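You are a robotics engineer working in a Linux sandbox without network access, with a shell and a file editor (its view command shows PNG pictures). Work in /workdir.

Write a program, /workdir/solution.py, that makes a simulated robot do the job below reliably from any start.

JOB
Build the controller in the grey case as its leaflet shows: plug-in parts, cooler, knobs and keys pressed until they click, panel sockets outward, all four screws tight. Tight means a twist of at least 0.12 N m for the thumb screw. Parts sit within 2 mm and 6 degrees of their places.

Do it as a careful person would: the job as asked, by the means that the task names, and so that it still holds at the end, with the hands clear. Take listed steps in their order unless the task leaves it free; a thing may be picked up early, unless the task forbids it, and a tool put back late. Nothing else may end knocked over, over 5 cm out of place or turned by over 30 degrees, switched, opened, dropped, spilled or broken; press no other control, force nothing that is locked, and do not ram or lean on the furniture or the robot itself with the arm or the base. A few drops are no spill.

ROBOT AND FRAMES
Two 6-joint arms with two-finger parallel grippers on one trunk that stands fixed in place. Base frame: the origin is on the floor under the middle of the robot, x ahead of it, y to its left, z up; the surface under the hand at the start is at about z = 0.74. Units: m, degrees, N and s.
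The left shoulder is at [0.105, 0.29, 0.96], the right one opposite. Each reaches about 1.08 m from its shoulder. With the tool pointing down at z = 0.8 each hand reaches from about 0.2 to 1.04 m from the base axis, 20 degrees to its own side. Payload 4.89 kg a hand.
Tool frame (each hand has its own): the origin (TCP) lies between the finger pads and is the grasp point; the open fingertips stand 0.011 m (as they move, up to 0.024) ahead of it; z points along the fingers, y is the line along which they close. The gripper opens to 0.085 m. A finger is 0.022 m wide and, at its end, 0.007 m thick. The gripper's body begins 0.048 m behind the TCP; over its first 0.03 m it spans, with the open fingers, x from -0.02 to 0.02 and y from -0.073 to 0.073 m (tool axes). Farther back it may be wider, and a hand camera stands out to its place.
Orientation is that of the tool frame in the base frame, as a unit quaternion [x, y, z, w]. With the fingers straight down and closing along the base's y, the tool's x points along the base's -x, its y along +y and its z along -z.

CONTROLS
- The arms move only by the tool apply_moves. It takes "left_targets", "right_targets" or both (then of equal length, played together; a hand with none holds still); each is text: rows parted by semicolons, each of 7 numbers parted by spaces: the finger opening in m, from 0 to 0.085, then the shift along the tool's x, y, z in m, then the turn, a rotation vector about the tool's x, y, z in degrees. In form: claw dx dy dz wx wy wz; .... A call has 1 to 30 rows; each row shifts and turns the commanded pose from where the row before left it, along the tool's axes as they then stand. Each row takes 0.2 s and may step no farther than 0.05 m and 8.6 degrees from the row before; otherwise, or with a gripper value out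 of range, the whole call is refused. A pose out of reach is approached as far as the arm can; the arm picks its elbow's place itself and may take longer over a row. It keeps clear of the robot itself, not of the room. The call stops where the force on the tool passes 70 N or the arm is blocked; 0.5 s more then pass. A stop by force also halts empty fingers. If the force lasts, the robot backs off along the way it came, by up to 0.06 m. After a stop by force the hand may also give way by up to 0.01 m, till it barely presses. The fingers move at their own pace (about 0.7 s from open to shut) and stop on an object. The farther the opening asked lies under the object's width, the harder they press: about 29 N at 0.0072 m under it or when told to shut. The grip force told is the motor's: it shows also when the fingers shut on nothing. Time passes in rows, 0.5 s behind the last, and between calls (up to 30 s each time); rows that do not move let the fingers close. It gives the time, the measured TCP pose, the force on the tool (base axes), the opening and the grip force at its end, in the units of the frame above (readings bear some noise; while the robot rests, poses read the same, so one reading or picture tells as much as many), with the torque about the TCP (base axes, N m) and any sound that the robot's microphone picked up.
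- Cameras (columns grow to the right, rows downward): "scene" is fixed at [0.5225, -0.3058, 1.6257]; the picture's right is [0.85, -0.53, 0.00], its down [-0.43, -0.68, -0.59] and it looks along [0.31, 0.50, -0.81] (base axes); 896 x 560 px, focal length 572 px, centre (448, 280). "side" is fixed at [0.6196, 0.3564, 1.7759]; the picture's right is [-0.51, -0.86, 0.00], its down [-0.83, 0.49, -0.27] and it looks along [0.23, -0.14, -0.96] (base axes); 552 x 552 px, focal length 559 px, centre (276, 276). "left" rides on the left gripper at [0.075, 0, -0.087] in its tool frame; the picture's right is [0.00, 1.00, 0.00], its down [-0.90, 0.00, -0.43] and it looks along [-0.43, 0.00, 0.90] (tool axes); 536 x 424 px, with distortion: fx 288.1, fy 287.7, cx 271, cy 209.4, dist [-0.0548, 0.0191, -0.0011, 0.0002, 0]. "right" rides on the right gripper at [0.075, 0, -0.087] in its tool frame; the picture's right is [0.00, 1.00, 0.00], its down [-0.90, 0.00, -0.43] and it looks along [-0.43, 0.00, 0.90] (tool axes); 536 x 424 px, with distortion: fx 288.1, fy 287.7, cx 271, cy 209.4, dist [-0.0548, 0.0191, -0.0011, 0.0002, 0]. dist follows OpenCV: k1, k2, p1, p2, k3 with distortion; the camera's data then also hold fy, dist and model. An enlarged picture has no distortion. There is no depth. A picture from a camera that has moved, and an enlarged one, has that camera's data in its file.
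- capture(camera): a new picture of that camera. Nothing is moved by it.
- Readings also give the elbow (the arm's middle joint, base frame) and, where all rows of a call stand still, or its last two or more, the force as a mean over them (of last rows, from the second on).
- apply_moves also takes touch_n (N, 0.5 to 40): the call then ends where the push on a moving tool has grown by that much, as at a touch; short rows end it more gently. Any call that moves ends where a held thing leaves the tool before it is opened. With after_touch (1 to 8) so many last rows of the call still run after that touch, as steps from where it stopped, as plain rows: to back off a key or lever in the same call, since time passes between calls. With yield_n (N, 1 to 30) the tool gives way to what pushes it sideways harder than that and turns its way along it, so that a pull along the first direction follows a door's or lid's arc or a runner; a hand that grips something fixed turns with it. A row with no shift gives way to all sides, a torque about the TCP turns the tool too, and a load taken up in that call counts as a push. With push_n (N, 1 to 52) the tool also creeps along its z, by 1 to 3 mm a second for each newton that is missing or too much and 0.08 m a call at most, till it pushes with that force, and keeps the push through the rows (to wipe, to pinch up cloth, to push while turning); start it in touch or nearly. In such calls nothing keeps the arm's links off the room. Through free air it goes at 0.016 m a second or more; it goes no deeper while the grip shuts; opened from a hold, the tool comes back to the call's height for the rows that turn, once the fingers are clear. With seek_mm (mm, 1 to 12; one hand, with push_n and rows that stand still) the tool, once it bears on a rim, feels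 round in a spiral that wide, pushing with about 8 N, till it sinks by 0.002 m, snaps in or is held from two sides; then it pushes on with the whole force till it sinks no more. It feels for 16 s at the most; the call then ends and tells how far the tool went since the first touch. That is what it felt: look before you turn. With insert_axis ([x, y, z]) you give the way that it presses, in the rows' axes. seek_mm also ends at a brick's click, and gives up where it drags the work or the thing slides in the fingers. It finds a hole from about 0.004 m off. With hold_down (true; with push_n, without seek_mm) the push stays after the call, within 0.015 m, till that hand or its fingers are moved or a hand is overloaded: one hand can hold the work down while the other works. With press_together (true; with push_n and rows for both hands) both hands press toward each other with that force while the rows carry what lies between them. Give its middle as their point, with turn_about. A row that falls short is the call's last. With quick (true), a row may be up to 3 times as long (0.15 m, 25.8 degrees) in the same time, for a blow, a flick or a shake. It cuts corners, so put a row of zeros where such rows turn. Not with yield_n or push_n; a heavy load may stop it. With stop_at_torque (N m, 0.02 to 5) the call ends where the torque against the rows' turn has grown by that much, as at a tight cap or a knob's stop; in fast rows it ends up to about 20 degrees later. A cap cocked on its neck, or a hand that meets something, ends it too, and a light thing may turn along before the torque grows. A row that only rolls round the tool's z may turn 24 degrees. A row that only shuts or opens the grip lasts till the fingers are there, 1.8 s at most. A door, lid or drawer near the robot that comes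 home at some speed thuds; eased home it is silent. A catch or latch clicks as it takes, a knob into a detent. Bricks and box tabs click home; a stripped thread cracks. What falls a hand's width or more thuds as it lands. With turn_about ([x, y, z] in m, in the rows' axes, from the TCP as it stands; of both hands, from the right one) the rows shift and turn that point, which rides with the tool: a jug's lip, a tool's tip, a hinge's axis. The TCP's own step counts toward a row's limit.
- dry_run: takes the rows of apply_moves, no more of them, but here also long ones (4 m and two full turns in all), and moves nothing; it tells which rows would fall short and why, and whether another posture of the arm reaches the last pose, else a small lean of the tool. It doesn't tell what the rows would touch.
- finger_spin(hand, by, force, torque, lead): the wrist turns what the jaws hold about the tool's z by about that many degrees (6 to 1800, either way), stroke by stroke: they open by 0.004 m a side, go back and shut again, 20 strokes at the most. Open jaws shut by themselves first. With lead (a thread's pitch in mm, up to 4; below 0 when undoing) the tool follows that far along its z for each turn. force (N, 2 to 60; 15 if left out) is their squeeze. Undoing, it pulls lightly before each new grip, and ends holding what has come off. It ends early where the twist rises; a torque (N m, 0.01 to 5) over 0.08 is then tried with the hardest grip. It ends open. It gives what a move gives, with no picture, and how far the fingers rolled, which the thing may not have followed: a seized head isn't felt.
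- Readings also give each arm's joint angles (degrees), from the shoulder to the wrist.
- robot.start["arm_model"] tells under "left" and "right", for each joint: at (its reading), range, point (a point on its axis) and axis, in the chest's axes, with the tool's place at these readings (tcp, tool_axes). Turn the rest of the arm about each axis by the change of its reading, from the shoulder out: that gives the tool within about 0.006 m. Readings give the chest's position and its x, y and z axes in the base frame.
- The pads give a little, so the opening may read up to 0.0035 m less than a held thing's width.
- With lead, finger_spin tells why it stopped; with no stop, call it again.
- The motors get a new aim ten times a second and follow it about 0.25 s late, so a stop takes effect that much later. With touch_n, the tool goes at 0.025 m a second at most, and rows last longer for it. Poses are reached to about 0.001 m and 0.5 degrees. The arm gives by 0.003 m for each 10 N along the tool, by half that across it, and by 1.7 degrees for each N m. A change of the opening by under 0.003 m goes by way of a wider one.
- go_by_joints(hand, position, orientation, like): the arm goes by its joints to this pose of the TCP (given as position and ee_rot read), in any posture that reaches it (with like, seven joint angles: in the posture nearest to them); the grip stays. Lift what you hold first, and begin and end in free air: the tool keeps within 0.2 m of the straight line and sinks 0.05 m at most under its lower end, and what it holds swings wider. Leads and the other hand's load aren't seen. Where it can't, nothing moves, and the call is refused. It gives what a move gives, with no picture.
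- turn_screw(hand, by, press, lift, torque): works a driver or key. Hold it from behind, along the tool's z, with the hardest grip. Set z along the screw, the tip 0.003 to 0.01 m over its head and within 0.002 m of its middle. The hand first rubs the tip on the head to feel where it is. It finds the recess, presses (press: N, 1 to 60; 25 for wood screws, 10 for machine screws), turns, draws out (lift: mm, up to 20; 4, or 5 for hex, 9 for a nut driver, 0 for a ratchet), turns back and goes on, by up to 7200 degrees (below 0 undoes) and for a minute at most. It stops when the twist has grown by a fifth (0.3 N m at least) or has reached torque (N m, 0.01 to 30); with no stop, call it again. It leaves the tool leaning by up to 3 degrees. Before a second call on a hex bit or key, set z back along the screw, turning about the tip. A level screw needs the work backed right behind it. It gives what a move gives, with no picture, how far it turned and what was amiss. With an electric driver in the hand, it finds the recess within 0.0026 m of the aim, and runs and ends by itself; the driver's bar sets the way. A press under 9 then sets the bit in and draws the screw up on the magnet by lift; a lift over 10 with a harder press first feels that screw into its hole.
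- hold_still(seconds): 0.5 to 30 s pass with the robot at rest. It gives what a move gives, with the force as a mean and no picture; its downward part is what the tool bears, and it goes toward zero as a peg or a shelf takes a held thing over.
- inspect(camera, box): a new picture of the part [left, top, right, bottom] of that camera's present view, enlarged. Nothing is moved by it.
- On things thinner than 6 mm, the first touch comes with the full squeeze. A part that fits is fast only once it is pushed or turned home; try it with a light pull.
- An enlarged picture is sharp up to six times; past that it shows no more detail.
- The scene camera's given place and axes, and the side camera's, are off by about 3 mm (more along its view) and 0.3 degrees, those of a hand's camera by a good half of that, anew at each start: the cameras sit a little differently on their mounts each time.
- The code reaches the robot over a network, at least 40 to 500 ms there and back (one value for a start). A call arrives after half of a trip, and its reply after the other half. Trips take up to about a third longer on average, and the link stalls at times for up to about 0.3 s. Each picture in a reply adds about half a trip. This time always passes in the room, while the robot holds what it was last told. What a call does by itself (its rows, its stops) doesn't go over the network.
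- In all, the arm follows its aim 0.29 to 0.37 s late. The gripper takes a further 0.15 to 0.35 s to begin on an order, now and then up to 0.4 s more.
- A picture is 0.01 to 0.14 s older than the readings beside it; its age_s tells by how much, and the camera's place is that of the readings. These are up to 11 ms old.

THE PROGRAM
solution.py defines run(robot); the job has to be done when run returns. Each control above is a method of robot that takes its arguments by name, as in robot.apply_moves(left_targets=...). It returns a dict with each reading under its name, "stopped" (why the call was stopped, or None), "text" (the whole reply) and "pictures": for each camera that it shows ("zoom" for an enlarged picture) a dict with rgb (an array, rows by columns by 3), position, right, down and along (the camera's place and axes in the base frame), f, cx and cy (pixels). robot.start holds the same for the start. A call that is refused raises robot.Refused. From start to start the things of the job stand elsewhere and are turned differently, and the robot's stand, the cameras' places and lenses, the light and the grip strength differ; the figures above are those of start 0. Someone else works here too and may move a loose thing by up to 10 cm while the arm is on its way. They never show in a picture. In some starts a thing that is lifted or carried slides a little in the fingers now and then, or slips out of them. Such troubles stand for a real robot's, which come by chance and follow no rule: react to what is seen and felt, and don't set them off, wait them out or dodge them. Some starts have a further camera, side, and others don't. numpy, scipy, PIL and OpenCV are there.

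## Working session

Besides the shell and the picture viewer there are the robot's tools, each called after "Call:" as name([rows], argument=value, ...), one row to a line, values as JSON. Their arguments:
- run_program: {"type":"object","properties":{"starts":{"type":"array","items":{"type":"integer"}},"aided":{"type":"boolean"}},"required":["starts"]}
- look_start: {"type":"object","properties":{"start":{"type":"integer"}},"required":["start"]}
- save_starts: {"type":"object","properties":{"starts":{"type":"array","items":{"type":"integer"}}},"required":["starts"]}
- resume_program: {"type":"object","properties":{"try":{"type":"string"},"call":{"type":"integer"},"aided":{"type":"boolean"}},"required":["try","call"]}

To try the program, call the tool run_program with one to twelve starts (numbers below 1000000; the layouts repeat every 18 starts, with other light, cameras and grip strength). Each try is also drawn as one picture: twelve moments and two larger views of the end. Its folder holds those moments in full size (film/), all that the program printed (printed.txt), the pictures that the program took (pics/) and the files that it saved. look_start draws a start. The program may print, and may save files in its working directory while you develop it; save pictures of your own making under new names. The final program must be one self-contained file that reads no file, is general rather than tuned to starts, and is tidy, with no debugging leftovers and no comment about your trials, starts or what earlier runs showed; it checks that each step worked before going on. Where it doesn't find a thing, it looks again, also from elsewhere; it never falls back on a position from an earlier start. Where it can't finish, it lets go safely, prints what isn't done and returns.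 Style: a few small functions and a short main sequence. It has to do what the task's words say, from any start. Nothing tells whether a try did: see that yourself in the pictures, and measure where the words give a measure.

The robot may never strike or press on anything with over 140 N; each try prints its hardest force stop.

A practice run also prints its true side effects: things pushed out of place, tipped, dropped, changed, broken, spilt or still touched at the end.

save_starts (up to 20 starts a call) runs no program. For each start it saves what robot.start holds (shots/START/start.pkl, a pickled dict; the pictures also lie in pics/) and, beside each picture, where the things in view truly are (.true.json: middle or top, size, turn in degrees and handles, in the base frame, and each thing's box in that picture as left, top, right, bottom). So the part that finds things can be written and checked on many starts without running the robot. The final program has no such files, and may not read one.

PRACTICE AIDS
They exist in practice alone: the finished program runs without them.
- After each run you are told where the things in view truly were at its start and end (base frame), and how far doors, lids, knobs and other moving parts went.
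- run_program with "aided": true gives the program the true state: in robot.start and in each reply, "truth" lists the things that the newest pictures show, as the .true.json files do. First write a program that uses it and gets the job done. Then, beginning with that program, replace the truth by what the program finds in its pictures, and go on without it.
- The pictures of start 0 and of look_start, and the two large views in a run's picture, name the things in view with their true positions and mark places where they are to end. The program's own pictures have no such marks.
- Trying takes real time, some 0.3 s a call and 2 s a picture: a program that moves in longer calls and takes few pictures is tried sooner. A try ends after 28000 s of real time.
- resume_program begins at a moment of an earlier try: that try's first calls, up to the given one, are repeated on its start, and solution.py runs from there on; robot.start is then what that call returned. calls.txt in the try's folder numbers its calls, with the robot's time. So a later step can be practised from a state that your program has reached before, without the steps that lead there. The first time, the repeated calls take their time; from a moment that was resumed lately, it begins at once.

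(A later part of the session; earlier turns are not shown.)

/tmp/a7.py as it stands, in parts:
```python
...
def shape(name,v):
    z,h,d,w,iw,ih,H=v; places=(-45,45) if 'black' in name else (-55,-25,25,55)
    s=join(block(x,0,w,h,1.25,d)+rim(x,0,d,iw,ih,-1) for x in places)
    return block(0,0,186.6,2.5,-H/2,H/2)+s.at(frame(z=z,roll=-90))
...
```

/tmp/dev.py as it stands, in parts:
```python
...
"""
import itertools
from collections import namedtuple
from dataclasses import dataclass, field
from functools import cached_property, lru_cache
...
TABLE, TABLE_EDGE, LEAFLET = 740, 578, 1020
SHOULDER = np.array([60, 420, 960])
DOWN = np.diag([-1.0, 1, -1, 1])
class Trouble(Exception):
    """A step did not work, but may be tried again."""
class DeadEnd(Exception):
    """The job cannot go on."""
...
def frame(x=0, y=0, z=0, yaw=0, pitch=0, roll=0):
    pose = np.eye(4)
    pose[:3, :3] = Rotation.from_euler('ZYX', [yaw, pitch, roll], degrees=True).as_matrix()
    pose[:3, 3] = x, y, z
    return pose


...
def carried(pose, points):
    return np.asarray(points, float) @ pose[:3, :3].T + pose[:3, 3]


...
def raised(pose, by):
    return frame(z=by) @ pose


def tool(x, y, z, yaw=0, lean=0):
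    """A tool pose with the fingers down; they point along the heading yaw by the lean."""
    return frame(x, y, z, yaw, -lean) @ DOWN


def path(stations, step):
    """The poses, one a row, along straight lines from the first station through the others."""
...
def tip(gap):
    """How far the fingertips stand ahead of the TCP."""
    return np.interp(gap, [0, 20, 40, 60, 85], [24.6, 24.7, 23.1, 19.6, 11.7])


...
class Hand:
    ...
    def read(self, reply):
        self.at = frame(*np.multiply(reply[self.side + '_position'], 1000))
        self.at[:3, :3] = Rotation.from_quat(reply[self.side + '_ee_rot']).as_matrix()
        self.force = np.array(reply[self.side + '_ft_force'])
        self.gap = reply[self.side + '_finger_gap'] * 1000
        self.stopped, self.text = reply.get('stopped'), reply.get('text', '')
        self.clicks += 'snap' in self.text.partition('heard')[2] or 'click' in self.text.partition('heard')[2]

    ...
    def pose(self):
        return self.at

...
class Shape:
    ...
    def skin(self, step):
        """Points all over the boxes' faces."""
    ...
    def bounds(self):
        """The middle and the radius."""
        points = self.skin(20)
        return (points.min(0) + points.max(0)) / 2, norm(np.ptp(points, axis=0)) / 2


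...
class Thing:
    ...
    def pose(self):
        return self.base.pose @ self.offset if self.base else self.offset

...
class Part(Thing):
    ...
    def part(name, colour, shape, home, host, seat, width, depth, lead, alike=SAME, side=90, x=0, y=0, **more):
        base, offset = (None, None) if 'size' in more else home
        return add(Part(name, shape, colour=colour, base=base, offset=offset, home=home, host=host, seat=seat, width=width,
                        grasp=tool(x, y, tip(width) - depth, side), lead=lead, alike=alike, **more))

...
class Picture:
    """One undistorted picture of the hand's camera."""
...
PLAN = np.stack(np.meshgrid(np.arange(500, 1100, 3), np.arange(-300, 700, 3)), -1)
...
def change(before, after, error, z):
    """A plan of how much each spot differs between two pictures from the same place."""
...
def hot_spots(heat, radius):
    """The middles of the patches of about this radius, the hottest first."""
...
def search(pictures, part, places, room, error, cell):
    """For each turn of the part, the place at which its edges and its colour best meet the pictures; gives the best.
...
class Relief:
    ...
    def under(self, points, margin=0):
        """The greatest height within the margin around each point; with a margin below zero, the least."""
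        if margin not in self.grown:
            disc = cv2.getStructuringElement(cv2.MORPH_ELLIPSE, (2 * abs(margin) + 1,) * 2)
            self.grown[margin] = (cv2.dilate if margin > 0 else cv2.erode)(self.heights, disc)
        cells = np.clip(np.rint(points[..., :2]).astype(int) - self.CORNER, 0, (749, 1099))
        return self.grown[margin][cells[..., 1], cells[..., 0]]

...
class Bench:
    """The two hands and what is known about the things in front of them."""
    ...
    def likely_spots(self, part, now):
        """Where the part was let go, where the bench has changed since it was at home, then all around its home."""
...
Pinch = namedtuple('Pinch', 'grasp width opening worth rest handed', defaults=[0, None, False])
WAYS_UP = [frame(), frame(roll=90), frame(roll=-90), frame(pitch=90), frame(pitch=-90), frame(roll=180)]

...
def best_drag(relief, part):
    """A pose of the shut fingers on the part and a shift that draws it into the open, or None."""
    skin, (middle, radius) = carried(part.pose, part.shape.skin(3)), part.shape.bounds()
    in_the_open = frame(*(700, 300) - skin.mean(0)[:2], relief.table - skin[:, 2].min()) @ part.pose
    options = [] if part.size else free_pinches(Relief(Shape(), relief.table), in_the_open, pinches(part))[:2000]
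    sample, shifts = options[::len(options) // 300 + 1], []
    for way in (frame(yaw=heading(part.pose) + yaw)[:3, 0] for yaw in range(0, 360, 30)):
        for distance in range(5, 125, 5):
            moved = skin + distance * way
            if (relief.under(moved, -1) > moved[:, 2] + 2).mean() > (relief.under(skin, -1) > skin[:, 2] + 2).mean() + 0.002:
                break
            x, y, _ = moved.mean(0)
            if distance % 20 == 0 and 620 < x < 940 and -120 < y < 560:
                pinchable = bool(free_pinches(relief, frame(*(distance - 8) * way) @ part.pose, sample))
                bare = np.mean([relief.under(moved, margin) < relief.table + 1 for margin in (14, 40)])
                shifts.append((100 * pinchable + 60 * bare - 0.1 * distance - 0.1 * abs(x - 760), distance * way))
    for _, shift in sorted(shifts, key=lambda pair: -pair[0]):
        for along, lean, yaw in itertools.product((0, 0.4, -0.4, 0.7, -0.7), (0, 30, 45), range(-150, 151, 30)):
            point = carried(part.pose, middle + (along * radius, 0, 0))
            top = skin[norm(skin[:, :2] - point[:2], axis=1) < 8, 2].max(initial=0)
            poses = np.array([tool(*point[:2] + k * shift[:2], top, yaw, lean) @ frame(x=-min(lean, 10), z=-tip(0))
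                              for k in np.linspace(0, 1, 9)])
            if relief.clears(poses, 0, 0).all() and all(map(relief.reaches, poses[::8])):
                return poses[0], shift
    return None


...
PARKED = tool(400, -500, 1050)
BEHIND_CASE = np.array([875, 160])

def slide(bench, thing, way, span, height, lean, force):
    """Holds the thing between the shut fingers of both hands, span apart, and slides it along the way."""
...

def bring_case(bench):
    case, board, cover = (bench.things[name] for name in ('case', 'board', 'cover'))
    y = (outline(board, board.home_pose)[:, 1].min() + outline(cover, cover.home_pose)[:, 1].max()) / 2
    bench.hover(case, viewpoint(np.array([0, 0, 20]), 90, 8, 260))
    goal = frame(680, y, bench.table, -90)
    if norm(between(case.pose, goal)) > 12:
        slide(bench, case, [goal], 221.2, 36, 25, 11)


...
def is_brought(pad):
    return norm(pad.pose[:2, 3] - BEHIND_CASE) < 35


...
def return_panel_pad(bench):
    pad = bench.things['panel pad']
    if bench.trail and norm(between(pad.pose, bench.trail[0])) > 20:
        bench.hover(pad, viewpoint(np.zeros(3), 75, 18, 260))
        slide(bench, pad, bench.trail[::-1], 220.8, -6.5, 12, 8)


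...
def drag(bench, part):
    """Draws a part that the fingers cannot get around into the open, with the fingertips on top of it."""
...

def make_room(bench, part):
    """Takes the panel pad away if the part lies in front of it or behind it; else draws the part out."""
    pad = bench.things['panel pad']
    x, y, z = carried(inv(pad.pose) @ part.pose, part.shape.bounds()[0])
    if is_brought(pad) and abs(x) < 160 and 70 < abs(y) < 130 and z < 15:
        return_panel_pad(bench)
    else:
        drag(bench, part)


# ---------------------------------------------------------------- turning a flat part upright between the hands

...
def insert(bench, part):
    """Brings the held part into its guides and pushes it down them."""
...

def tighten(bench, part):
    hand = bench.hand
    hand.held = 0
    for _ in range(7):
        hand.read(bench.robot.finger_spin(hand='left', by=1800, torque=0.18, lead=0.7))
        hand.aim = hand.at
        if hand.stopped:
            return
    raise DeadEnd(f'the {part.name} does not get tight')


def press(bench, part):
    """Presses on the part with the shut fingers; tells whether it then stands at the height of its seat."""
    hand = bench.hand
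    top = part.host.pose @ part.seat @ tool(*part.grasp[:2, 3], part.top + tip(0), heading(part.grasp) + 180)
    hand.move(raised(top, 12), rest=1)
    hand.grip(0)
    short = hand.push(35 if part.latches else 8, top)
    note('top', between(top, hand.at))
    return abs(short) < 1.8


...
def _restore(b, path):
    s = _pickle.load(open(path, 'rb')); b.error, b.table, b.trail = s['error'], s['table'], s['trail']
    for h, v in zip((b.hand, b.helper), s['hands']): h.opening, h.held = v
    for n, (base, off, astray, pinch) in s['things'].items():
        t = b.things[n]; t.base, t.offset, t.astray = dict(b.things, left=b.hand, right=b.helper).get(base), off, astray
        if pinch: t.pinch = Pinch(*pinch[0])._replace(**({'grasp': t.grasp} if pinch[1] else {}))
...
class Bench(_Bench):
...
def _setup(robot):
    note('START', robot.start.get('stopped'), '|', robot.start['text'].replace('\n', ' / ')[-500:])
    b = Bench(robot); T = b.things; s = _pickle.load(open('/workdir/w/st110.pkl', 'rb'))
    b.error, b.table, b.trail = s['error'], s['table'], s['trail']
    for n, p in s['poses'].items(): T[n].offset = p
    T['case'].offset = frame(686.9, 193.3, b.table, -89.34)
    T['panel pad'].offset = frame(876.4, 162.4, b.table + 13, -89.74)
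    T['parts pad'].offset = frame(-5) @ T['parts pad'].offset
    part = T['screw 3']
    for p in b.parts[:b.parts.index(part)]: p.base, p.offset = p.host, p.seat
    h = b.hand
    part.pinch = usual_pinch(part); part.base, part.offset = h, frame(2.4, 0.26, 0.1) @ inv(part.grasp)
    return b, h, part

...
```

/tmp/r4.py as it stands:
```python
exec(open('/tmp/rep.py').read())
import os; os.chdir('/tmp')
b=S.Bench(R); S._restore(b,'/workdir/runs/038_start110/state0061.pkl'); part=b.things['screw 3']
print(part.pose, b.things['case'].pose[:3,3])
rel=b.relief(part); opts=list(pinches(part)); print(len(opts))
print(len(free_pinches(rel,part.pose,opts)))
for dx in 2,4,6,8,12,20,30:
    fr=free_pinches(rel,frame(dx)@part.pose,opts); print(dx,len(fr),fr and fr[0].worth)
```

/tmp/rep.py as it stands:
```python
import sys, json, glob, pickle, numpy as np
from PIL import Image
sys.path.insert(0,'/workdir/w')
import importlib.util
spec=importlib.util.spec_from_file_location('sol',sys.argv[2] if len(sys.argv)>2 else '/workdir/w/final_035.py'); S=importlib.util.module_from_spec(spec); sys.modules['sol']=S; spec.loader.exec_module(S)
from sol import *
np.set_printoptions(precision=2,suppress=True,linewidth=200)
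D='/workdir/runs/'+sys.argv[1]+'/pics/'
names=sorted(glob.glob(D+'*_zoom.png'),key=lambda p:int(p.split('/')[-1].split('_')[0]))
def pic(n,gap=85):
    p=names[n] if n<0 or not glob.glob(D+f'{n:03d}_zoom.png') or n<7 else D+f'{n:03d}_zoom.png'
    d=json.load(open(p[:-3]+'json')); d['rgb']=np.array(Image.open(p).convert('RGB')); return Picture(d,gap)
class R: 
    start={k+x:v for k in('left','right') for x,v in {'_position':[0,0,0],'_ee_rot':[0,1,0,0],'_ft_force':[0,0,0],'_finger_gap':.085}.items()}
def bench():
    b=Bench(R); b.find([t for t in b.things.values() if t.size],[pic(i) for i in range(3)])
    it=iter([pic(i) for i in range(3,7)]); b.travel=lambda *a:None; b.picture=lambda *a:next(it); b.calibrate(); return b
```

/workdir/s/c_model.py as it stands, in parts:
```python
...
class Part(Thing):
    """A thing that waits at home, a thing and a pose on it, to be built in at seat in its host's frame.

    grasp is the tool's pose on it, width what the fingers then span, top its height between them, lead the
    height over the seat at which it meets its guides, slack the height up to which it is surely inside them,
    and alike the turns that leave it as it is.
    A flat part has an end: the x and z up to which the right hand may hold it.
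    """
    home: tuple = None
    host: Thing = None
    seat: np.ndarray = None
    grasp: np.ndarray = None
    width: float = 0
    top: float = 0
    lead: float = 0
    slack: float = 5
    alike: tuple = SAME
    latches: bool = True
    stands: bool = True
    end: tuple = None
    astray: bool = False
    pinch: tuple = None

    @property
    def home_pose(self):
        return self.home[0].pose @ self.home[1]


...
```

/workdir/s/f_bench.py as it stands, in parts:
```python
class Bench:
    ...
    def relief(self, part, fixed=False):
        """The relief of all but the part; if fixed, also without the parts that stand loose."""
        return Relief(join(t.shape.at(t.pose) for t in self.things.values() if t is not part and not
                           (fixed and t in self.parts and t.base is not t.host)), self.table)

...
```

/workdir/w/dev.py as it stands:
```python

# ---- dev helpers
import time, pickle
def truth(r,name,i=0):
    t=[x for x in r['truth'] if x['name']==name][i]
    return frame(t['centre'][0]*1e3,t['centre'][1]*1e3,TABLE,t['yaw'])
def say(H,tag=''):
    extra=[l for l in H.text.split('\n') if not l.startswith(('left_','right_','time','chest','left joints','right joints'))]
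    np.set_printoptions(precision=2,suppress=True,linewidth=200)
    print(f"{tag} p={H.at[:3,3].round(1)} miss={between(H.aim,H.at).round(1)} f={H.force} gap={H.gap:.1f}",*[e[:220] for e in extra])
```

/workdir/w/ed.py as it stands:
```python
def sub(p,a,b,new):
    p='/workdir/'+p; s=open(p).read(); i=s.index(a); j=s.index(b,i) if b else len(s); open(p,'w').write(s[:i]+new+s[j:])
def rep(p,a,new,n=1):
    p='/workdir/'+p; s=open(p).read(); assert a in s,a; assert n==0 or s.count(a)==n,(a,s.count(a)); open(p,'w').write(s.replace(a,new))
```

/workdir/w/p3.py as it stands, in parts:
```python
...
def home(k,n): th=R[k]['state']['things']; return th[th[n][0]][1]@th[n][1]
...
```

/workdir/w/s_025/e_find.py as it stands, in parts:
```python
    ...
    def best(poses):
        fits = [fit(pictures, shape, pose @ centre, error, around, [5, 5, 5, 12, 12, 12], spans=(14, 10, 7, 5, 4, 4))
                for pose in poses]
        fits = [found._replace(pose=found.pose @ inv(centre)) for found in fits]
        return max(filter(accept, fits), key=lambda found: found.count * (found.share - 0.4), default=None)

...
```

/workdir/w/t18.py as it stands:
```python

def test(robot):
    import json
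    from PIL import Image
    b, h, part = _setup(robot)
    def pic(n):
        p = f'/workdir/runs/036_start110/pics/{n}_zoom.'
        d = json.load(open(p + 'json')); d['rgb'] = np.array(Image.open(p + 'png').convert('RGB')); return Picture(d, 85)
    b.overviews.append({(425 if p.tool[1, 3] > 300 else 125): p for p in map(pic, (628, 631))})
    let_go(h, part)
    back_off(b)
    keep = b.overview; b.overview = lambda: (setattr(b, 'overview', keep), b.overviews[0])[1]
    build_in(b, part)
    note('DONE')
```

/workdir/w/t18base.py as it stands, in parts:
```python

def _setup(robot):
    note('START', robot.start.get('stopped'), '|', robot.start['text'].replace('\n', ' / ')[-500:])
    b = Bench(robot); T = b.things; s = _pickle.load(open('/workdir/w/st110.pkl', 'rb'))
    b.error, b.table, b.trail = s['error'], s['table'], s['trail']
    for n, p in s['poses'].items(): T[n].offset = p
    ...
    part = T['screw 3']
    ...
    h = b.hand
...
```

```bash
cd /workdir; python3 - <<'E'
import sys; sys.path.insert(0,'/workdir/w')
from ed import *
rep('s/a_base.py','import itertools\n','import itertools\nimport re\n')
sub('s/g_act.py','def tighten','def press','''def tighten(bench, part):
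    """Spins the screw till the twist asked for is reached, or the fingers slip at one that is tight enough."""
    hand = bench.hand
    hand.held = 0
    for _ in range(7):
        hand.read(bench.robot.finger_spin(hand='left', by=1800, torque=1.5 * TIGHT, lead=0.7))
        hand.aim, why = hand.at, hand.stopped or ''
        if 'nothing' in why:
            raise Trouble(f'the {part.name} has left the fingers')
        if 'torque asked' in why or any(float(told) > TIGHT for told in re.findall(r'([\\d.]+) N m', why)):
            return
    raise DeadEnd(f'the {part.name} does not get tight')


''')
rep('s/a_base.py','SHOULDER = np','TIGHT = 0.12  # N m\nSHOULDER = np')
sub('s/g_act.py','def make_room','# ---------------------------------------------------------------- turning','''def side_of(thing, part, within):
    """+1 or -1 if the part lies on the mat within this distance of the thing's back or front, else 0."""
    x, y, z = carried(inv(thing.pose) @ part.pose, part.shape.bounds()[0])
    beyond_end, beyond_side = np.abs([x, y]) - np.divide(thing.size, 2)
    return np.sign(y) * (beyond_end < within and 0 < beyond_side < within and z + thing.level < 28)


def make_room(bench, part):
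    """Takes the panel pad or the case away if the part lies along one of them; else draws the part out."""
    pad, case = bench.things['panel pad'], bench.things['case']
    side = side_of(case, part, 30)
    if is_brought(pad) and side_of(pad, part, 60):
        return_panel_pad(bench)
    elif side and abs(case.pose[0, 3] - WORK_X) < 15:
        slide_case(bench, case.pose @ frame(y=-30 * side))
    else:
        drag(bench, part)


''')
rep('s/g_act.py','BEHIND_CASE = np.array','WORK_X = 680\nBEHIND_CASE = np.array')
rep('s/g_act.py','def bring_case(bench):','''def slide_case(bench, goal):
    slide(bench, bench.things['case'], [goal], 221.2, 36, 25, 11)


def bring_case(bench):''')
rep('s/g_act.py','goal = frame(680, y,','goal = frame(WORK_X, y,')
rep('s/g_act.py','        slide(bench, case, [goal], 221.2, 36, 25, 11)','        slide_case(bench, goal)')
rep('s/fa_plan.py','''        for along, lean, yaw in itertools.product((0, 0.4, -0.4, 0.7, -0.7), (0, 30, 45), range(-150, 151, 30)):''',
'''        for along, (lean, edge), yaw in itertools.product((0, 0.4, -0.4, 0.7, -0.7), TOUCHES, range(-150, 151, 30)):''')
rep('s/fa_plan.py','frame(x=-min(lean, 10), z=-tip(0))','frame(x=-edge, z=-tip(0))')
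rep('s/fa_plan.py','WAYS_UP = [','TOUCHES = [(0, 0), (30, 10), (45, 10), (0, 8), (0, -8)]  # the lean, and how far off their middle the fingertips touch\nWAYS_UP = [')
E
./mk.sh w/t18base.py w/t18.py; cp solution.py /tmp/dev.py; cat >> /tmp/r4.py <<'E'
w=best_drag(rel,part); print(w)
E
sed -i 's/^for dx in .*/for dx in ():/' /tmp/r4.py; python3 /tmp/r4.py 036_start110 /tmp/dev.py | tail -5
```

```text
0
(array([[ -0.87,   0.5 ,   0.  , 780.1 ],
       [  0.5 ,   0.87,   0.  , 131.94],
       [  0.  ,   0.  ,  -1.  , 779.71],
       [  0.  ,   0.  ,   0.  ,   1.  ]]), array([44.68, 40.05,  0.  ]))
```

Call:
resume_program(try="036_start110", call=614)

```text
start 110: the program ran to its end; ended at 2451 s after 451 calls; force stops 0; side effects: none; picture: runs/039_start110/film.png
truly, at the start (base frame, m): controller case middle [0.861, 0.184, 0.764], turned -97.0 degrees; main board middle [0.677, 0.459, 0.78], turned -66.0 degrees; case fan middle [0.928, 0.363, 0.763], turned -105.0 degrees; input panel middle [0.916, -0.084, 0.764], turned -88.0 degrees; output panel middle [0.959, -0.082, 0.764], turned -88.0 degrees; controller cover middle [0.723, -0.086, 0.764], turned -85.0 degrees; plug-in relay middle [0.9, 0.469, 0.761], turned -15.0 degrees; power brick middle [0.888, 0.423, 0.759], turned -105.0 degrees; radio card middle [0.952, 0.456, 0.761], turned -105.0 degrees; input card middle [0.94, 0.409, 0.761], turned 75.0 degrees; backup battery middle [0.876, 0.376, 0.762], turned -105.0 degrees; processor cooler middle [0.842, 0.474, 0.764], turned -105.0 degrees; key cap middle [0.828, 0.424, 0.759], turned -105.0 degrees; key cap middle [0.819, 0.387, 0.759], turned -105.0 degrees; thumb screw middle [0.864, 0.001, 0.754], turned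 -88.0 degrees; thumb screw middle [0.865, -0.033, 0.754], turned -88.0 degrees
truly, at the end (base frame, m): controller case middle [0.657, 0.195, 0.764], turned -89.0 degrees; main board middle [0.658, 0.195, 0.777], turned -89.0 degrees; input panel middle [0.585, 0.193, 0.767], turned -89.0 degrees; controller cover middle [0.658, 0.194, 0.798], turned -89.0 degrees; key cap middle [0.823, 0.425, 0.759], turned -105.0 degrees; key cap middle [0.814, 0.388, 0.759], turned -104.0 degrees; thumb screw middle [0.715, 0.288, 0.793], turned -117.0 degrees; thumb screw middle [0.6, 0.101, 0.793], turned -109.0 degrees; thumb screw middle [0.742, 0.104, 0.751], turned -76.0 degrees; thumb screw middle [0.867, -0.094, 0.754], turned -88.0 degrees; encoder knob middle [0.868, -0.13, 0.761], turned -88.0 degrees; encoder knob middle [0.87, -0.167, 0.761], turned -88.0 degrees; panel plate middle [0.906, -0.078, 0.746], turned -88.0 degrees; lid rest middle [0.723, -0.086, 0.747], turned -85.0 degrees; controller leaflet middle [1.137, 0.131, 0.873], turned -83.0 degrees; module plate middle [0.874, 0.426, 0.746], turned -105.0 degrees
~~~~~~~~~~~~~~~~~~~~~~~~^^^^^^^^^^^^^^^
  File "solution.py", line 1722, in test
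    build_in(b, part)
    ~~~~~~~~^^^^^^^^^
  File "solution.py", line 1682, in g
    return f(bench, *a, **k)
  File "solution.py", line 1558, in build_in
    pick_up(bench, part)
    ~~~~~~~^^^^^^^^^^^^^
  File "solution.py", line 1682, in g
    return f(bench, *a, **k)
  File "solution.py", line 1521, in pick_up
    bench.locate(part)
    ~~~~~~~~~~~~^^^^^^
  File "solution.py", line 984, in locate
    raise DeadEnd(f'the {part.name} is nowhere to be seen')
<run_path>.DeadEnd: the screw 3 is nowhere to be seen
```

```bash
cd /workdir; grep -E '==|SIGHT|peck|TROUBLE|rouble|DONE|CRASH|finger |real|top|pinch' runs/039_start110/log.txt | sed -E 's/ +/ /g' | cut -c1-260
```

```text
[0 0s] START the grip shut on nothing | 7, 1.0487] / right_ee_rot: [0.0, 1.0, 0.0, -0.003] / right_ft_force: [0.0, -0.3, 0.9] / right_mean force: [-0.22, 0.12, 0.13] / right_torque: [0.0, -0.01, 0.01] / right_finger_gap: 0.0 / right_grasp_force: 21.3 / right_j
[3 1351s] == build_in screw 3
[3 1351s] == pick_up screw 3
[19 1385s] SIGHT screw 3 (0.71, 248, array([773.58, 136.5 , 748.03]), 91) None
[19 1385s] SIGHT screw 3 (0.71, 248, array([773.6 , 136.45, 747.96]), 91) None
[30 1419s] SIGHT screw 3 (0.69, 256, array([772.83, 136.16, 747.66]), 84) None
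[30 1419s] SIGHT screw 3 (0.59, 306, array([770.87, 134.48, 752.37]), 164) None
[41 1452s] SIGHT screw 3 None None
[52 1479s] SIGHT screw 3 (0.71, 258, array([772.96, 135.71, 746.96]), 83) None
[52 1479s] SIGHT screw 3 (0.71, 260, array([772.92, 135.69, 747.03]), 83) None
[56 1500s] == slide panel pad
[66 1528s] == pick_up screw 3
[82 1561s] SIGHT screw 3 (0.64, 272, array([769.69, 131.77, 749.14]), 134) None
[82 1561s] SIGHT screw 3 (0.7, 250, array([773.14, 135.93, 747.18]), 84) None
[84 1576s] == slide case
[93 1596s] == pick_up screw 3
[109 1630s] SIGHT screw 3 (0.71, 308, array([772.54, 137.17, 747.28]), 85) None
[109 1630s] SIGHT screw 3 (0.72, 309, array([772.51, 137.17, 747.23]), 85) None
[124 1670s] == put_down screw 3
[125 1672s] . apply_ 12 [798.5 197.8 875.4] f [-0.8 -0.2 0.3] g 0.2/23 stopped in row 8 (left hand): the held thing left the tool; the commanded pose is now the measured one
[125 1672s] TROUBLE the part has slipped out of the fingers
[127 1675s] == pick_up screw 3
[143 1711s] SIGHT screw 3 None None
[154 1737s] SIGHT screw 3 None None
[165 1763s] SIGHT screw 3 None None
[176 1790s] SIGHT screw 3 None None
[187 1816s] SIGHT screw 3 None None
[198 1843s] SIGHT screw 3 None None
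[209 1870s] SIGHT screw 3 None None
[220 1896s] SIGHT screw 3 None None
[231 1922s] SIGHT screw 3 None None
[242 1949s] SIGHT screw 3 None None
[253 1975s] SIGHT screw 3 None None
[264 2002s] SIGHT screw 3 None None
[275 2029s] SIGHT screw 3 None None
[286 2055s] SIGHT screw 3 None None
[297 2082s] SIGHT screw 3 None None
[308 2108s] SIGHT screw 3 None None
[319 2135s] SIGHT screw 3 None None
[330 2161s] SIGHT screw 3 None None
[341 2188s] SIGHT screw 3 None None
[352 2214s] SIGHT screw 3 None None
[363 2240s] SIGHT screw 3 None None
[374 2267s] SIGHT screw 3 None None
[385 2293s] SIGHT screw 3 None None
[396 2319s] SIGHT screw 3 None None
[407 2346s] SIGHT screw 3 None None
[418 2371s] SIGHT screw 3 None None
[429 2398s] SIGHT screw 3 None None
[440 2424s] SIGHT screw 3 None None
[451 2451s] SIGHT screw 3 None None
[451 2451s] CRASH Traceback (most recent call last):
[451 2451s] real 1246
```

```bash
cd /workdir; W=200 w/lg 039_start110 110 127 | grep -v ' e \['; ls runs/039_start110/pics | grep png | sed -n 45,70p | tr '\n' ' '; ls runs/039_start110 | grep -E '^(fit01[12]|state)' | tr '\n' ' '; cat > /tmp/r5.py <<'E'
exec(open('/tmp/rep.py').read())
import os; os.chdir('/tmp')
b=S.Bench(R); S._restore(b,'/workdir/runs/039_start110/state0127.pkl'); part=b.things['screw 3']
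def load(p):
    d=json.load(open(p[:-3]+'json')); d['rgb']=np.array(Image.open(p).convert('RGB')); return Picture(d,85)
ov=[n for n in names if abs(json.load(open(n[:-3]+'json'))['position'][2]-1.216)<.01]; print([n[-12:] for n in ov])
O=[{(425 if p.tool[1,3]>300 else 125):p for p in map(load,pair)} for pair in [['/workdir/runs/036_start110/pics/628_zoom.png','/workdir/runs/036_start110/pics/631_zoom.png']]+[ov[i:i+2] for i in range(0,len(ov),2)]]
part.base,part.offset=None,frame(798,198,850)
for k in 0,-2:
    b.overviews=[O[k]]; print([tuple(map(int,s)) for s in itertools.islice(b.likely_spots(part,O[-1]),8)])
cv2.imwrite('/tmp/a.png',np.hstack([o[125].image[...,::-1] for o in (O[0],O[-2],O[-1])]))
E
python3 /tmp/r5.py 039_start110 /tmp/dev.py
```

```text
[110 1646s] . 22 [661.2 150.7 928.1] f [-0.6 -0.9 0.5] g 85.2/0
[111 1646s] fit sees [0.28 1.01 0. 0. 0. 0.11] 0.91 
[111 1646s] plan [764.57 130.36 748.11] 0.08 (21, 63, np.float64(-0.9), (array([814., 270., 747.]), np.float64(0.0), np.float64(-0.91)))
[112 1656s] . 21 [783.1 131.8 823.6] f [0.1 0.3 -0.3] g 30.5/0
[113 1657s] . 1 [785.7 131.5 792.5] f [1. 0. -0.7] g 30.5/0
[114 1658s] . 1 [784.7 131.7 791.2] f [0.3 0. 1. ] g 30.5/0
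[115 1659s] . 1 [784.4 130.7 790.2] f [-0.2 0. -0.3] g 30.5/0
[116 1660s] . 1 [783.5 131.3 792.2] f [-0.6 -0.4 -0.4] g 30.5/0
[117 1661s] . 1 [784.5 130.7 790.4] f [-0.2 -0.6 -0.1] g 30.5/0
[118 1662s] . 1 [784.6 130.9 791.4] f [-0.2 0.9 -0.8] g 30.5/0
[119 1663s] . 1 [784.5 130.9 791.4] f [0. 0.4 0.3] g 30.5/0
[120 1664s] . 1 [784. 129.9 792.4] f [0.9 0. -0.6] g 30.5/0
[121 1667s] . 10 {'touch_n': 4} [776.4 136.7 770.9] f [-0.8 -0.3 0. ] g 30.5/0
[122 1668s] . 1 [776.4 136.6 771. ] f [-0.3 0.4 1.3] g 22.1/29
[122 1668s] grasp [0.07 -0.56 0.19 0.4 0.18 0.15] 22.1
[123 1668s] fit <genexpr> [-0.31 0.61 -0. -0. -0. -0. ] 0.53 
[123 1668s] fit <genexpr> [-0.31 0.64 -0. -0. -0. -0. ] 0.47 
[124 1670s] . 4 [775.6 137.6 784.3] f [0.1 0.6 -0.3] g 22.1/29
[124 1670s] == put_down screw 3
[125 1672s] . 12 [798.5 197.8 875.4] f [-0.8 -0.2 0.3] g 0.2/23 stopped in row 8 (left hand): the held thing left the tool; the commanded pose is now the measured one
[125 1672s] TROUBLE the part has slipped out of the fingers
[126 1673s] . 2 [797.7 195.9 875.8] f [-0.7 0.3 0.8] g 0.2/23 R [400.4 -500.5 1049.8] [-0.3 0.2 -0.5]
[127 1675s] . 2 [797.9 194.6 894.8] f [0.5 -1.2 -0.1] g 0.2/23
[127 1675s] == pick_up screw 3
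1100_zoom.png 1103_zoom.png 1106_zoom.png 1108_zoom.png 1110_zoom.png 1112_zoom.png 1114_zoom.png 1117_zoom.png 1119_zoom.png 1121_zoom.png 1123_zoom.png 1125_zoom.png 1128_zoom.png 1130_zoom.png 1132_zoom.png 1134_zoom.png 1136_zoom.png 680_zoom.png 683_zoom.png 685_zoom.png 687_zoom.png 689_zoom.png 691_zoom.png 693_zoom.png 697_zoom.png 699_zoom.png fit0111_sees.jpg fit0123_<genexpr>.jpg state0003.pkl state0056.pkl state0066.pkl state0084.pkl state0093.pkl state0124.pkl state0127.pkl ['680_zoom.png', '683_zoom.png', '745_zoom.png', '748_zoom.png', '773_zoom.png', '776_zoom.png', '808_zoom.png', '811_zoom.png']
[(798, 198), (866, -60), (890, -72), (878, -36), (854, -84), (851, -36), (902, -48), (878, -96)]
[(798, 198), (770, 141), (743, 99), (854, 33), (746, 126), (782, 117), (737, -9), (782, 165)][ WARN:0@0.938] global loadsave.cpp:1063 imwrite_ Unsupported depth image for selected encoder is fallbacked to CV_8U.
```

View /tmp/a.png

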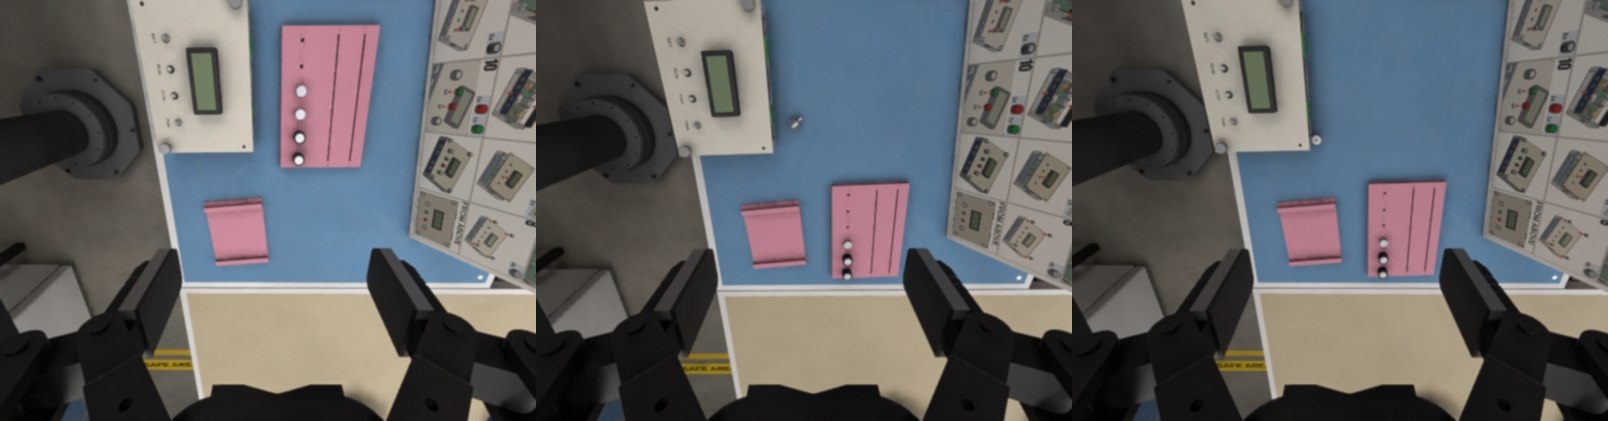

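```bash
cd /workdir; python3 - <<'E'
import glob,re
for f in sorted(glob.glob('/workdir/runs/0[23]*/log.txt')):
    part=None; lines=[l for l in open(f).read().split('\n') if re.search(r'\] (==|plan|TROUBLE|practice)',l)]
    for i,l in enumerate(lines):
        m=re.search(r'== pick_up (.*)',l)
        if m: part=m[1]
        if '] plan' in l and part and 'screw' in part:
            print(f.split('/')[3],re.sub(r'np.float64|array| +',' ',l)[:120],'|',[x.split('] ')[1][:30] for x in lines[i+1:i+3]])
E
grep -n -A36 'def likely_spots' s/f_bench.py; grep -n 'overviews' s/*.py
```

```text
025_start37 [653 1218s] plan [834.54 243.29 765.24] 1.0 (16, 0,  (-1.0),  ([[ 0. , 0. , 1. ], | ['== place screw 1', 'TROUBLE practice drop']
025_start37 [703 1332s] plan [868.32 295.35 748.16] 0.01 (15, 37,  (-0.86),  ([[ 0. , 0. , 1. ], | ['TROUBLE the fingers did not ge', '== pick_up screw 1']
025_start37 [726 1391s] plan [865.23 295.4 748.51] 0.03 (15, 38,  (-0.83),  ([[ 0. , 0. , 1. ], | ['TROUBLE the fingers did not ge', '== pick_up screw 1']
025_start37 [748 1450s] plan [864.83 296.2 748.35] 0.03 (15, 21,  (-0.85),  ([[ 0. , 0. , 1. ], | ['TROUBLE the fingers did not ge', '== pick_up screw 1']
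025_start37 [768 1505s] plan [868.05 296.86 748.46] 0.02 (15, 37,  (-0.86),  ([[ 0. , 0. , 1. ], | ['== put_down screw 1', 'TROUBLE the part has slipped o']
025_start37 [886 1704s] plan [875.06 254.55 761.18] 0.0 (15, 37,  (-0.84),  ([[ 0. , 0. , 1. ], | ['TROUBLE the fingers did not ge', '== pick_up screw 1']
025_start37 [905 1760s] plan [880.8 249.3 761.09] -0.01 (15, 38,  (-0.81),  ([[ 0. , 0. , 1. ], | ['== put_down screw 1', '== pick_up screw 1']
025_start37 [1055 1960s] plan [843.33 266.23 760.79] -0.03 (15, 57,  (-0.83),  ([[ 0. , 0. , 1. ], | ['== put_down screw 1', '== pick_up screw 1']
025_start37 [1198 2159s] plan [838.54 240.66 774.8 ] 1.0 (16, 0,  (-1.0),  ([[ 0. , 0. , 1. ], | ['== place screw 1', '== build_in screw 2']
025_start37 [1259 2428s] plan [834.84 208.85 765.09] 1.0 (16, 0,  (-1.0),  ([[ 0. , 0. , 1. ], | ['== place screw 2', '== build_in screw 3']
025_start37 [1330 2703s] plan [862.7 162.88 761.39] 0.02 (21, 65,  (-1.0),  ([[ 0. , 1. , 0. ], | ['== put_down screw 3', '== pick_up screw 3']
025_start37 [1360 2776s] plan [689.43 298.84 748.34] 0.04 (15, 40,  (-0.6),  ([[ 0. , 0. , 1. ], | ['== put_down screw 3', 'TROUBLE the part has slipped o']
025_start37 [1416 2874s] plan [835.82 174.25 765.08] 1.0 (16, 0,  (-1.0),  ([[ 0. , 0. , 1. ], | ['== place screw 3', '== build_in screw 4']
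025_start38 [1270 2601s] plan [774.76 61.27 754.91] 0.01 None | ['== drag screw 2', '== pick_up screw 2']
025_start38 [1284 2648s] plan [772.96 43.64 754.74] 0.01 None | ['== drag screw 2', '== pick_up screw 2']
025_start38 [1326 2756s] plan [779.52 19.81 755.28] 0.05 (21, 63,  (-0.92),  ([[ 0.5 , 0.87, 0. ], | ['TROUBLE the fingers did not ge', '== pick_up screw 2']
025_start38 [1419 2980s] plan [863.69 44.2 747.59] 0.0 (21, 64,  (-0.99),  ([[ 0. , 1. , 0. ], | ['== put_down screw 2', '== pick_up screw 2']
025_start38 [1513 3186s] plan [687.11 296.54 747.73] 0.05 (15, 34,  (-0.53),  ([[ 0. , 0. , 1. ], | ['TROUBLE the fingers did not ge', '== pick_up screw 2']
025_start38 [1534 3236s] plan [692.62 287.38 747.08] -0.03 (15, 35,  (-0.47),  ([[ 0. , 0. , 1. ], | ['TROUBLE the fingers did not ge', '== pick_up screw 2']
025_start38 [1556 3292s] plan [692.01 272.51 748.09] 0.05 (15, 40,  (-0.61),  ([[ 0. , 0. , 1. ], | ['TROUBLE the fingers did not ge', '== pick_up screw 2']
025_start38 [1574 3342s] plan [685.47 274.72 747.87] 0.04 (15, 40,  (-0.6),  ([[ 0. , 0. , 1. ], | ['TROUBLE the fingers did not ge', '== pick_up screw 2']
025_start38 [1653 3545s] plan [643.48 254.43 748.16] 0.04 (21, 65,  (-1.0),  ([[ 0. , 1. , 0. ], | ['== put_down screw 2', '== pick_up screw 2']
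025_start38 [1720 3685s] plan [691.79 296.14 747.63] 0.0 (15, 43,  (-0.87),  ([[ 0. , 0. , 1. ], | ['== put_down screw 2', '== pick_up screw 2']
025_start38 [1757 3772s] plan [836.02 215.07 764.75] 1.0 (16, 0,  (-1.0),  ([[ 0. , 0. , 1. ], | ['== place screw 2', '== build_in screw 3']
025_start39 [823 1724s] plan [755.94 203.71 785.07] -0.01 None | ['== drag screw 1', '== pick_up screw 1']
025_start39 [865 1835s] plan [756. 369.6 747.99] 0.01 (15, 43,  (-0.87),  ([[ 0. , 0. , 1. ], | ['== put_down screw 1', '== pick_up screw 1']
025_start39 [902 1904s] plan [834.56 246.14 765.02] 1.0 (16, 0,  (-1.0),  ([[ 0. , 0. , 1. ], | ['== place screw 1', '== build_in screw 2']
026_start38 [816 2020s] plan [871. 370.29 775.57] 0.92 (15, 42,  (-1.0), ( ([744., 282., 807.]),  (1.0),  (-0.91))) | ['TROUBLE the fingers met someth', '== pick_up screw 1']
026_start38 [866 2153s] plan [869.32 370.64 776.55] 0.98 (15, 46,  (-0.95), ( ([744., 282., 807.]),  (1.0),  (-0.87))) | ['== put_down screw 1', '== pick_up screw 1']
026_start38 [1033 2456s] plan [857.55 356.58 755.84] 0.37 None | ['== drag screw 1', '== build_in red key']
028_start64 [849 1687s] plan [621.81 132.47 800.15] 0.02 (15, 57,  (-0.83), ( ([745., 256., 807.]),  (1.0),  (-0.57))) | ['== put_down screw 2', '== pick_up screw 2']
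028_start64 [887 1781s] plan [745.58 256.17 807.79] 1.0 (16, 698,  (-1.0), ( ([834., 212., 765.]),  (1.0),  (-1.0))) | ['== place screw 2', '== build_in red key']
028_start66 [716 1435s] plan [602.34 326.83 748.19] 0.02 (15, 57,  (-0.83), ( ([742., 260., 807.]),  (1.0),  (-0.57))) | ['== put_down screw 4', '== pick_up screw 4']
028_start66 [753 1530s] plan [742.37 259.79 807.86] 1.0 (16, 691,  (-1.0), ( ([836., 141., 765.]),  (1.0),  (-1.0))) | ['== place screw 4', '== slide panel pad']
028_start67 [983 2308s] plan [751.07 349.8 739.98] -1.0 (15, 59,  (-0.97), ( ([646., 351., 747.]),  (0.0),  (-0.26))) | ['== put_down screw 1', '== pick_up screw 1']
028_start67 [1046 2441s] plan [649.08 349.47 747.95] 0.03 (15, 63,  (-1.0), ( ([629., 100., 807.]),  (1.0),  (-0.0))) | ['== put_down screw 1', '== pick_up screw 1']
028_start67 [1083 2529s] plan [628.1 100.45 808.17] 1.0 (16, 687,  (-1.0), ( ([834., 247., 765.]),  (1.0),  (-1.0))) | ['== place screw 1', '== build_in left knob']
028_start68 [866 1848s] plan [885.07 354.94 747.11] -0.0 (15, 56,  (-1.0), ( ([826., -30., 747.]),  (0.0),  (-1.0))) | ['== put_down screw 1', '== pick_up screw 1']
028_start68 [905 1936s] plan [825.15 -30.86 747.04] 0.0 (15, 63,  (-1.0), ( ([625., 96., 807.]),  (1.0),  (-0.0))) | ['== put_down screw 1', '== pick_up screw 1']
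028_start68 [1022 2127s] plan [624.24 91.56 807.57] 1.0 (16, 692,  (-1.0), ( ([834., 243., 765.]),  (1.0),  (-1.0))) | ['== place screw 1', '== build_in left knob']
028_start70 [698 1673s] plan [769.3 112.95 741.6 ] -0.96 (15, 50,  (-0.91), ( ([642., 357., 747.]),  (0.0),  (-0.26))) | ['== put_down screw 3', '== pick_up screw 3']
028_start70 [742 1783s] plan [642.45 347.98 747.41] 0.03 (15, 63,  (-1.0), ( ([620., 113., 807.]),  (1.0),  (-0.0))) | ['== put_down screw 3', '== pick_up screw 3']
028_start70 [901 2041s] plan [620.63 112.6 807.15] 1.0 (16, 686,  (-1.0), ( ([834., 178., 764.]),  (1.0),  (-1.0))) | ['== place screw 3', '== build_in right knob']
028_start71 [758 1448s] plan [625.03 80.8 792.35] -1.0 (15, 49,  (-0.88), ( ([629., 328., 747.]),  (0.0),  (-0.5))) | ['== put_down screw 2', '== pick_up screw 2']
028_start71 [795 1551s] plan [627.44 330.79 747.79] 0.01 (15, 63,  (-1.0), ( ([624., 80., 808.]),  (1.0),  (-0.0))) | ['== put_down screw 2', '== pick_up screw 2']
028_start71 [836 1652s] plan [622.99 79.9 808.25] 1.0 (16, 694,  (-1.0), ( ([837., 212., 765.]),  (1.0),  (-1.0))) | ['== place screw 2', '== build_in red key']
029_start72 [673 1476s] plan [804.86 253.62 748.42] 0.04 (15, 60,  (-0.99), ( ([824., -35., 747.]),  (0.0),  (-0.98))) | ['== put_down screw 2', '== pick_up screw 2']
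029_start72 [711 1583s] plan [823.82 -34.93 748.26] 0.03 (15, 57,  (-0.84), ( ([744., 290., 808.]),  (1.0),  (-0.57))) | ['TROUBLE the fingers did not ge', '== pick_up screw 2']
029_start72 [761 1743s] plan [761.03 6.93 748.38] 0.0 (15, 63,  (-1.0), ( ([625., 106., 808.]),  (1.0),  (-0.0))) | ['== put_down screw 2', '== pick_up screw 2']
029_start72 [810 1876s] plan [623.56 104.69 808.42] 1.0 (16, 691,  (-1.0), ( ([836., 212., 765.]),  (1.0),  (-1.0))) | ['== place screw 2', '== build_in red key']
029_start73 [793 1817s] plan [794.75 180. 748.16] 0.07 (21, 65,  (-1.0), ( ([810., -30., 747.]),  (0.0),  (-1.0))) | ['== put_down screw 2', '== pick_up screw 2']
029_start73 [832 1929s] plan [810.25 -31.57 747.37] 0.01 (15, 63,  (-1.0), ( ([612., 113., 807.]),  (1.0),  (-0.0))) | ['== put_down screw 2', '== pick_up screw 2']
029_start73 [906 2085s] plan [613.14 111.48 808.05] 1.0 (16, 699,  (-1.0), ( ([837., 214., 765.]),  (1.0),  (-1.0))) | ['== place screw 2', '== build_in red key']
029_start76 [701 1274s] plan [743.84 284.15 808.37] 1.0 (16, 686,  (-1.0), ( ([835., 248., 766.]),  (1.0),  (-1.0))) | ['== place screw 1', '== build_in left knob']
029_start77 [859 2096s] plan [839.3 319.11 753.26] 0.57 (15, 63,  (-1.0), ( ([740., 267., 808.]),  (1.0),  (-0.57))) | ['== put_down screw 1', '== pick_up screw 1']
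029_start77 [898 2214s] plan [740.78 265.36 807.95] 1.0 (16, 688,  (-1.0), ( ([835., 245., 765.]),  (1.0),  (-1.0))) | ['== place screw 1', '== build_in left knob']
029_start79 [927 1944s] plan [751.62 283.01 799.9 ] 0.02 (15, 57,  (-0.83), ( ([751., 319., 807.]),  (1.0),  (-0.57))) | ['== put_down screw 1', '== pick_up screw 1']
029_start79 [970 2054s] plan [750.44 318.93 807.52] 1.0 (16, 696,  (-1.0), ( ([836., 248., 765.]),  (1.0),  (-1.0))) | ['== place screw 1', '== build_in right knob']
038_start110 [32 1432s] plan [765.06 129.38 748.54] 0.1 None | ['== slide panel pad', '== pick_up screw 3']
038_start110 [61 1512s] plan [765.39 128.97 748.09] 0.1 None | ['== drag screw 3']
039_start110 [54 1494s] plan [765.03 128.89 748.38] 0.13 None | ['== slide panel pad', '== pick_up screw 3']
039_start110 [84 1576s] plan [765.3 129.04 748.28] 0.1 None | ['== slide case', '== pick_up screw 3']
039_start110 [111 1646s] plan [764.57 130.36 748.11] 0.08 (21, 63,  (-0.9), ( ([814., 270., 747.]),  (0.0),  (-0.91))) | ['== put_down screw 3', 'TROUBLE the part has slipped o']
140:    def likely_spots(self, part, now):
141-        """Where the part was let go, where the bench has changed since it was at home, then all around its home."""
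142-        yield carried(part.pose, part.shape.bounds()[0])[:2]
143-        home, radius = part.home_pose[:2, 3], part.shape.bounds()[1]
144-        levels, distance = self.relief(part, fixed=True).under(PLAN).clip(self.table).ravel() + 8, norm(PLAN - home, axis=2)
145-        for before in self.overviews[::-1]:
146-            heat = np.maximum(*[change(before[y], now[y], self.error, levels) for y in now])
147-            if part.pinch or heat[distance < radius].mean() > 0.5:
148-                break
149-        yield from itertools.islice(hot_spots(heat * np.exp(-distance / 600), radius), 7)
150-        ring = np.reshape(np.meshgrid(*[np.arange(-2, 3) * (40 + 0.5 * radius)] * 2), (2, -1)).T
151-        yield from (home + step for step in sorted(ring, key=norm) if norm(step) < 115)
152-
153-    def examine(self, part, spot, again=True):
154-        """The part's fit in close-ups of the spot, or None; one that lies far out in them is looked at again."""
155-        middle, radius = part.shape.bounds()
156-        level = np.clip(self.relief(part, fixed=True).under(spot), self.table, self.table + 52)
157-        found = sight(self.close_ups(np.r_[spot, level + 10], 28 + 1.1 * radius), self, part, spot)
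158-        if again and found and 0.45 < found.share < 0.8 and norm(carried(found.pose, middle)[:2] - spot) > 20:
159-            return self.examine(part, carried(found.pose, middle)[:2], False)
160-        return found
161-
162-    def locate(self, part):
163-        """Looks over the bench, then closely at one spot after the other till it has the part's pose."""
164-        part.base, part.offset, now, fits = None, part.pose, self.overview(), []
165-        self.find([thing for thing in self.things.values() if thing.size and thing not in self.parts], list(now.values()))
166-        for i, spot in enumerate(self.likely_spots(part, now)):
167-            fits += filter(None, [self.examine(part, spot)])
168-            best = max(fits, key=lambda found: found.share, default=None)
169-            if best and best.share > max(0.64 - 0.025 * i, 0.5):
170-                part.offset = raised(best.pose, max(0, self.table - carried(best.pose, part.shape.skin(20))[:, 2].min() - 0.3))
171-                return
172-        raise DeadEnd(f'the {part.name} is nowhere to be seen')
173-
174-
175-def viewpoint(point, yaw, lean, distance):
176-    """The tool's pose whose camera looks at the point from this distance."""
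s/f_bench.py:11:        self.overviews, self.trail, self.misses = [], [], []
s/f_bench.py:145:        for before in self.overviews[::-1]:
s/g_act.py:412:    bench.overviews.append(bench.overview())
```

```bash
cd /workdir; python3 - <<'E'
import sys; sys.path.insert(0,'/workdir/w')
from ed import *
sub('s/f_bench.py','    def likely_spots','        ring = np.reshape','''    def likely_spots(self, part, now):
        """Where the part was let go, where the bench has changed since it was found or at home, then all around its home."""
        def changed(before):
            return np.maximum(*[change(before[y], now[y], self.error, levels) for y in now])

        home, (middle, radius) = part.home_pose[:2, 3], part.shape.bounds()
        yield carried(part.pose, middle)[:2]
        levels = self.relief(part, fixed=True).under(PLAN).clip(self.table).ravel() + 8
        distance = norm(PLAN - home, axis=2)
        if part.found_in:
            yield from itertools.islice(hot_spots(changed(part.found_in), radius), 4)
        for heat in map(changed, self.overviews[::-1]):
            if part.pinch or heat[distance < radius].mean() > 0.5:
                break
        yield from itertools.islice(hot_spots(heat * np.exp(-distance / 600), radius), 7)
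''')
rep('s/f_bench.py','''                part.offset = raised(best.pose, max(0, self.table - carried(best.pose, part.shape.skin(20))[:, 2].min() - 0.3))
''','''                sunk = self.table - carried(best.pose, part.shape.skin(20))[:, 2].min()
                part.offset, part.found_in = raised(best.pose, max(0, sunk - 0.3)), now
''')
rep('s/c_model.py','    pinch: tuple = None\n','    pinch: tuple = None\n    found_in: dict = None\n')
E
awk 'length>124 {print FILENAME": "FNR": "$0}' s/*.py | grep -v 'note('
```

```text
s/c_model.py: 20:         join(circle(s * 92, t * 60, 48, 2.4, -1) + circle(s * 75, t * 45, 10.5, 4.9) + solid(s * 92, t * 64, 16, 20, 0, 48) +
s/c_model.py: 36: FAN = block(0, 0, 9.7, 39.8, -39.9, 0) + join(circle(0, 0, 4.85, radius, 1) for radius in (7.5, 7.6)).at(frame(z=-20, pitch=90))
s/c_model.py: 48:     long_edges = join(line((x, s * 1.25, z), (x + 45, s * 1.25, z)) for x in (-90, -45, 0, 45) for s in (1, -1) for z in (0, -42))
s/c_model.py: 135:     board = part('board', 'green', BOARD, (add(Thing('board stand', stand(114, 84))), frame(z=15.9)), case, frame(z=12), 30, -4, 9,
s/c_model.py: 141:         part(f'{colour} card', colour, CARD, (left, frame(x, 61.7, 22.1, 90)), board, frame(socket, 31, 29.2, 90), 8, 16, 7, HALF_TURNS, 0,
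s/c_model.py: 150:     cover = part('cover', 'grey', COVER, (add(Thing('cover stand', stand(124, 110))), frame(z=18.2)), case, frame(z=52), 40, -3, 16,
s/d_see.py: 15:             'blue': b > 1.32 * g, 'grey': grey, 'black': grey & (g < max(90, 0.66 * np.median(g))), 'grey and green': grey | green}
s/e_find.py: 60:     edges = [cv2.dilate(np.maximum(slopes[k] - 1.5 * slopes[k - 6] - 0.3, 0), np.ones((int(cell) | 1,) * 2)) for k in range(12)]
s/e_find.py: 182:         return arm.short < -3 and abs(arm.roll) < 168 and arm.bend > 0.55 and arm.forearm[2] > self.under(arm.forearm, 60) + 70
s/e_find.py: 208:     guesses += [pose for pose in (part.pose, part.home_pose, part.host.pose @ part.seat) if norm(pose[:2, 3] - spot) < span + 15]
s/f_bench.py: 73:             guesses = [pose for masks in plans for pose in likely_places(masks[thing.colour], thing.size, self.table + thing.level)]
s/f_bench.py: 74:             found = max((fit(pictures, self.whole(thing), guess, self.error, self.around(thing), reach=12, spans=(7, 5, 5, 5))
s/f_bench.py: 89:         pose, error, share, _ = fit(pictures, board.shape, board.pose, self.error, doubt=doubt, spans=(14, 10, 7, 5, 3, 3, 3))
s/f_bench.py: 141:         """Where the part was let go, where the bench has changed since it was found or at home, then all around its home."""
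s/fa_plan.py: 134:             if (relief.under(moved, -1) > moved[:, 2] + 2).mean() > (relief.under(skin, -1) > skin[:, 2] + 2).mean() + 0.002:
s/g_act.py: 61:         return not (abs(carried(inv(cover.home_pose), outline(pad, pose, 10))[:, :2]) < np.divide(cover.size, 2)).all(1).any()
s/g_act.py: 267:             part.offset = min((inv(bench.helper.at) @ found.pose @ turn for turn in part.alike), key=lambda pose: pose[2, 0])
s/h_run.py: 22:     before = {'board': [get_to_know, bring_case], 'power brick': [bring_parts_pad], 'black panel': [bring_case, bring_panel_pad]}
```

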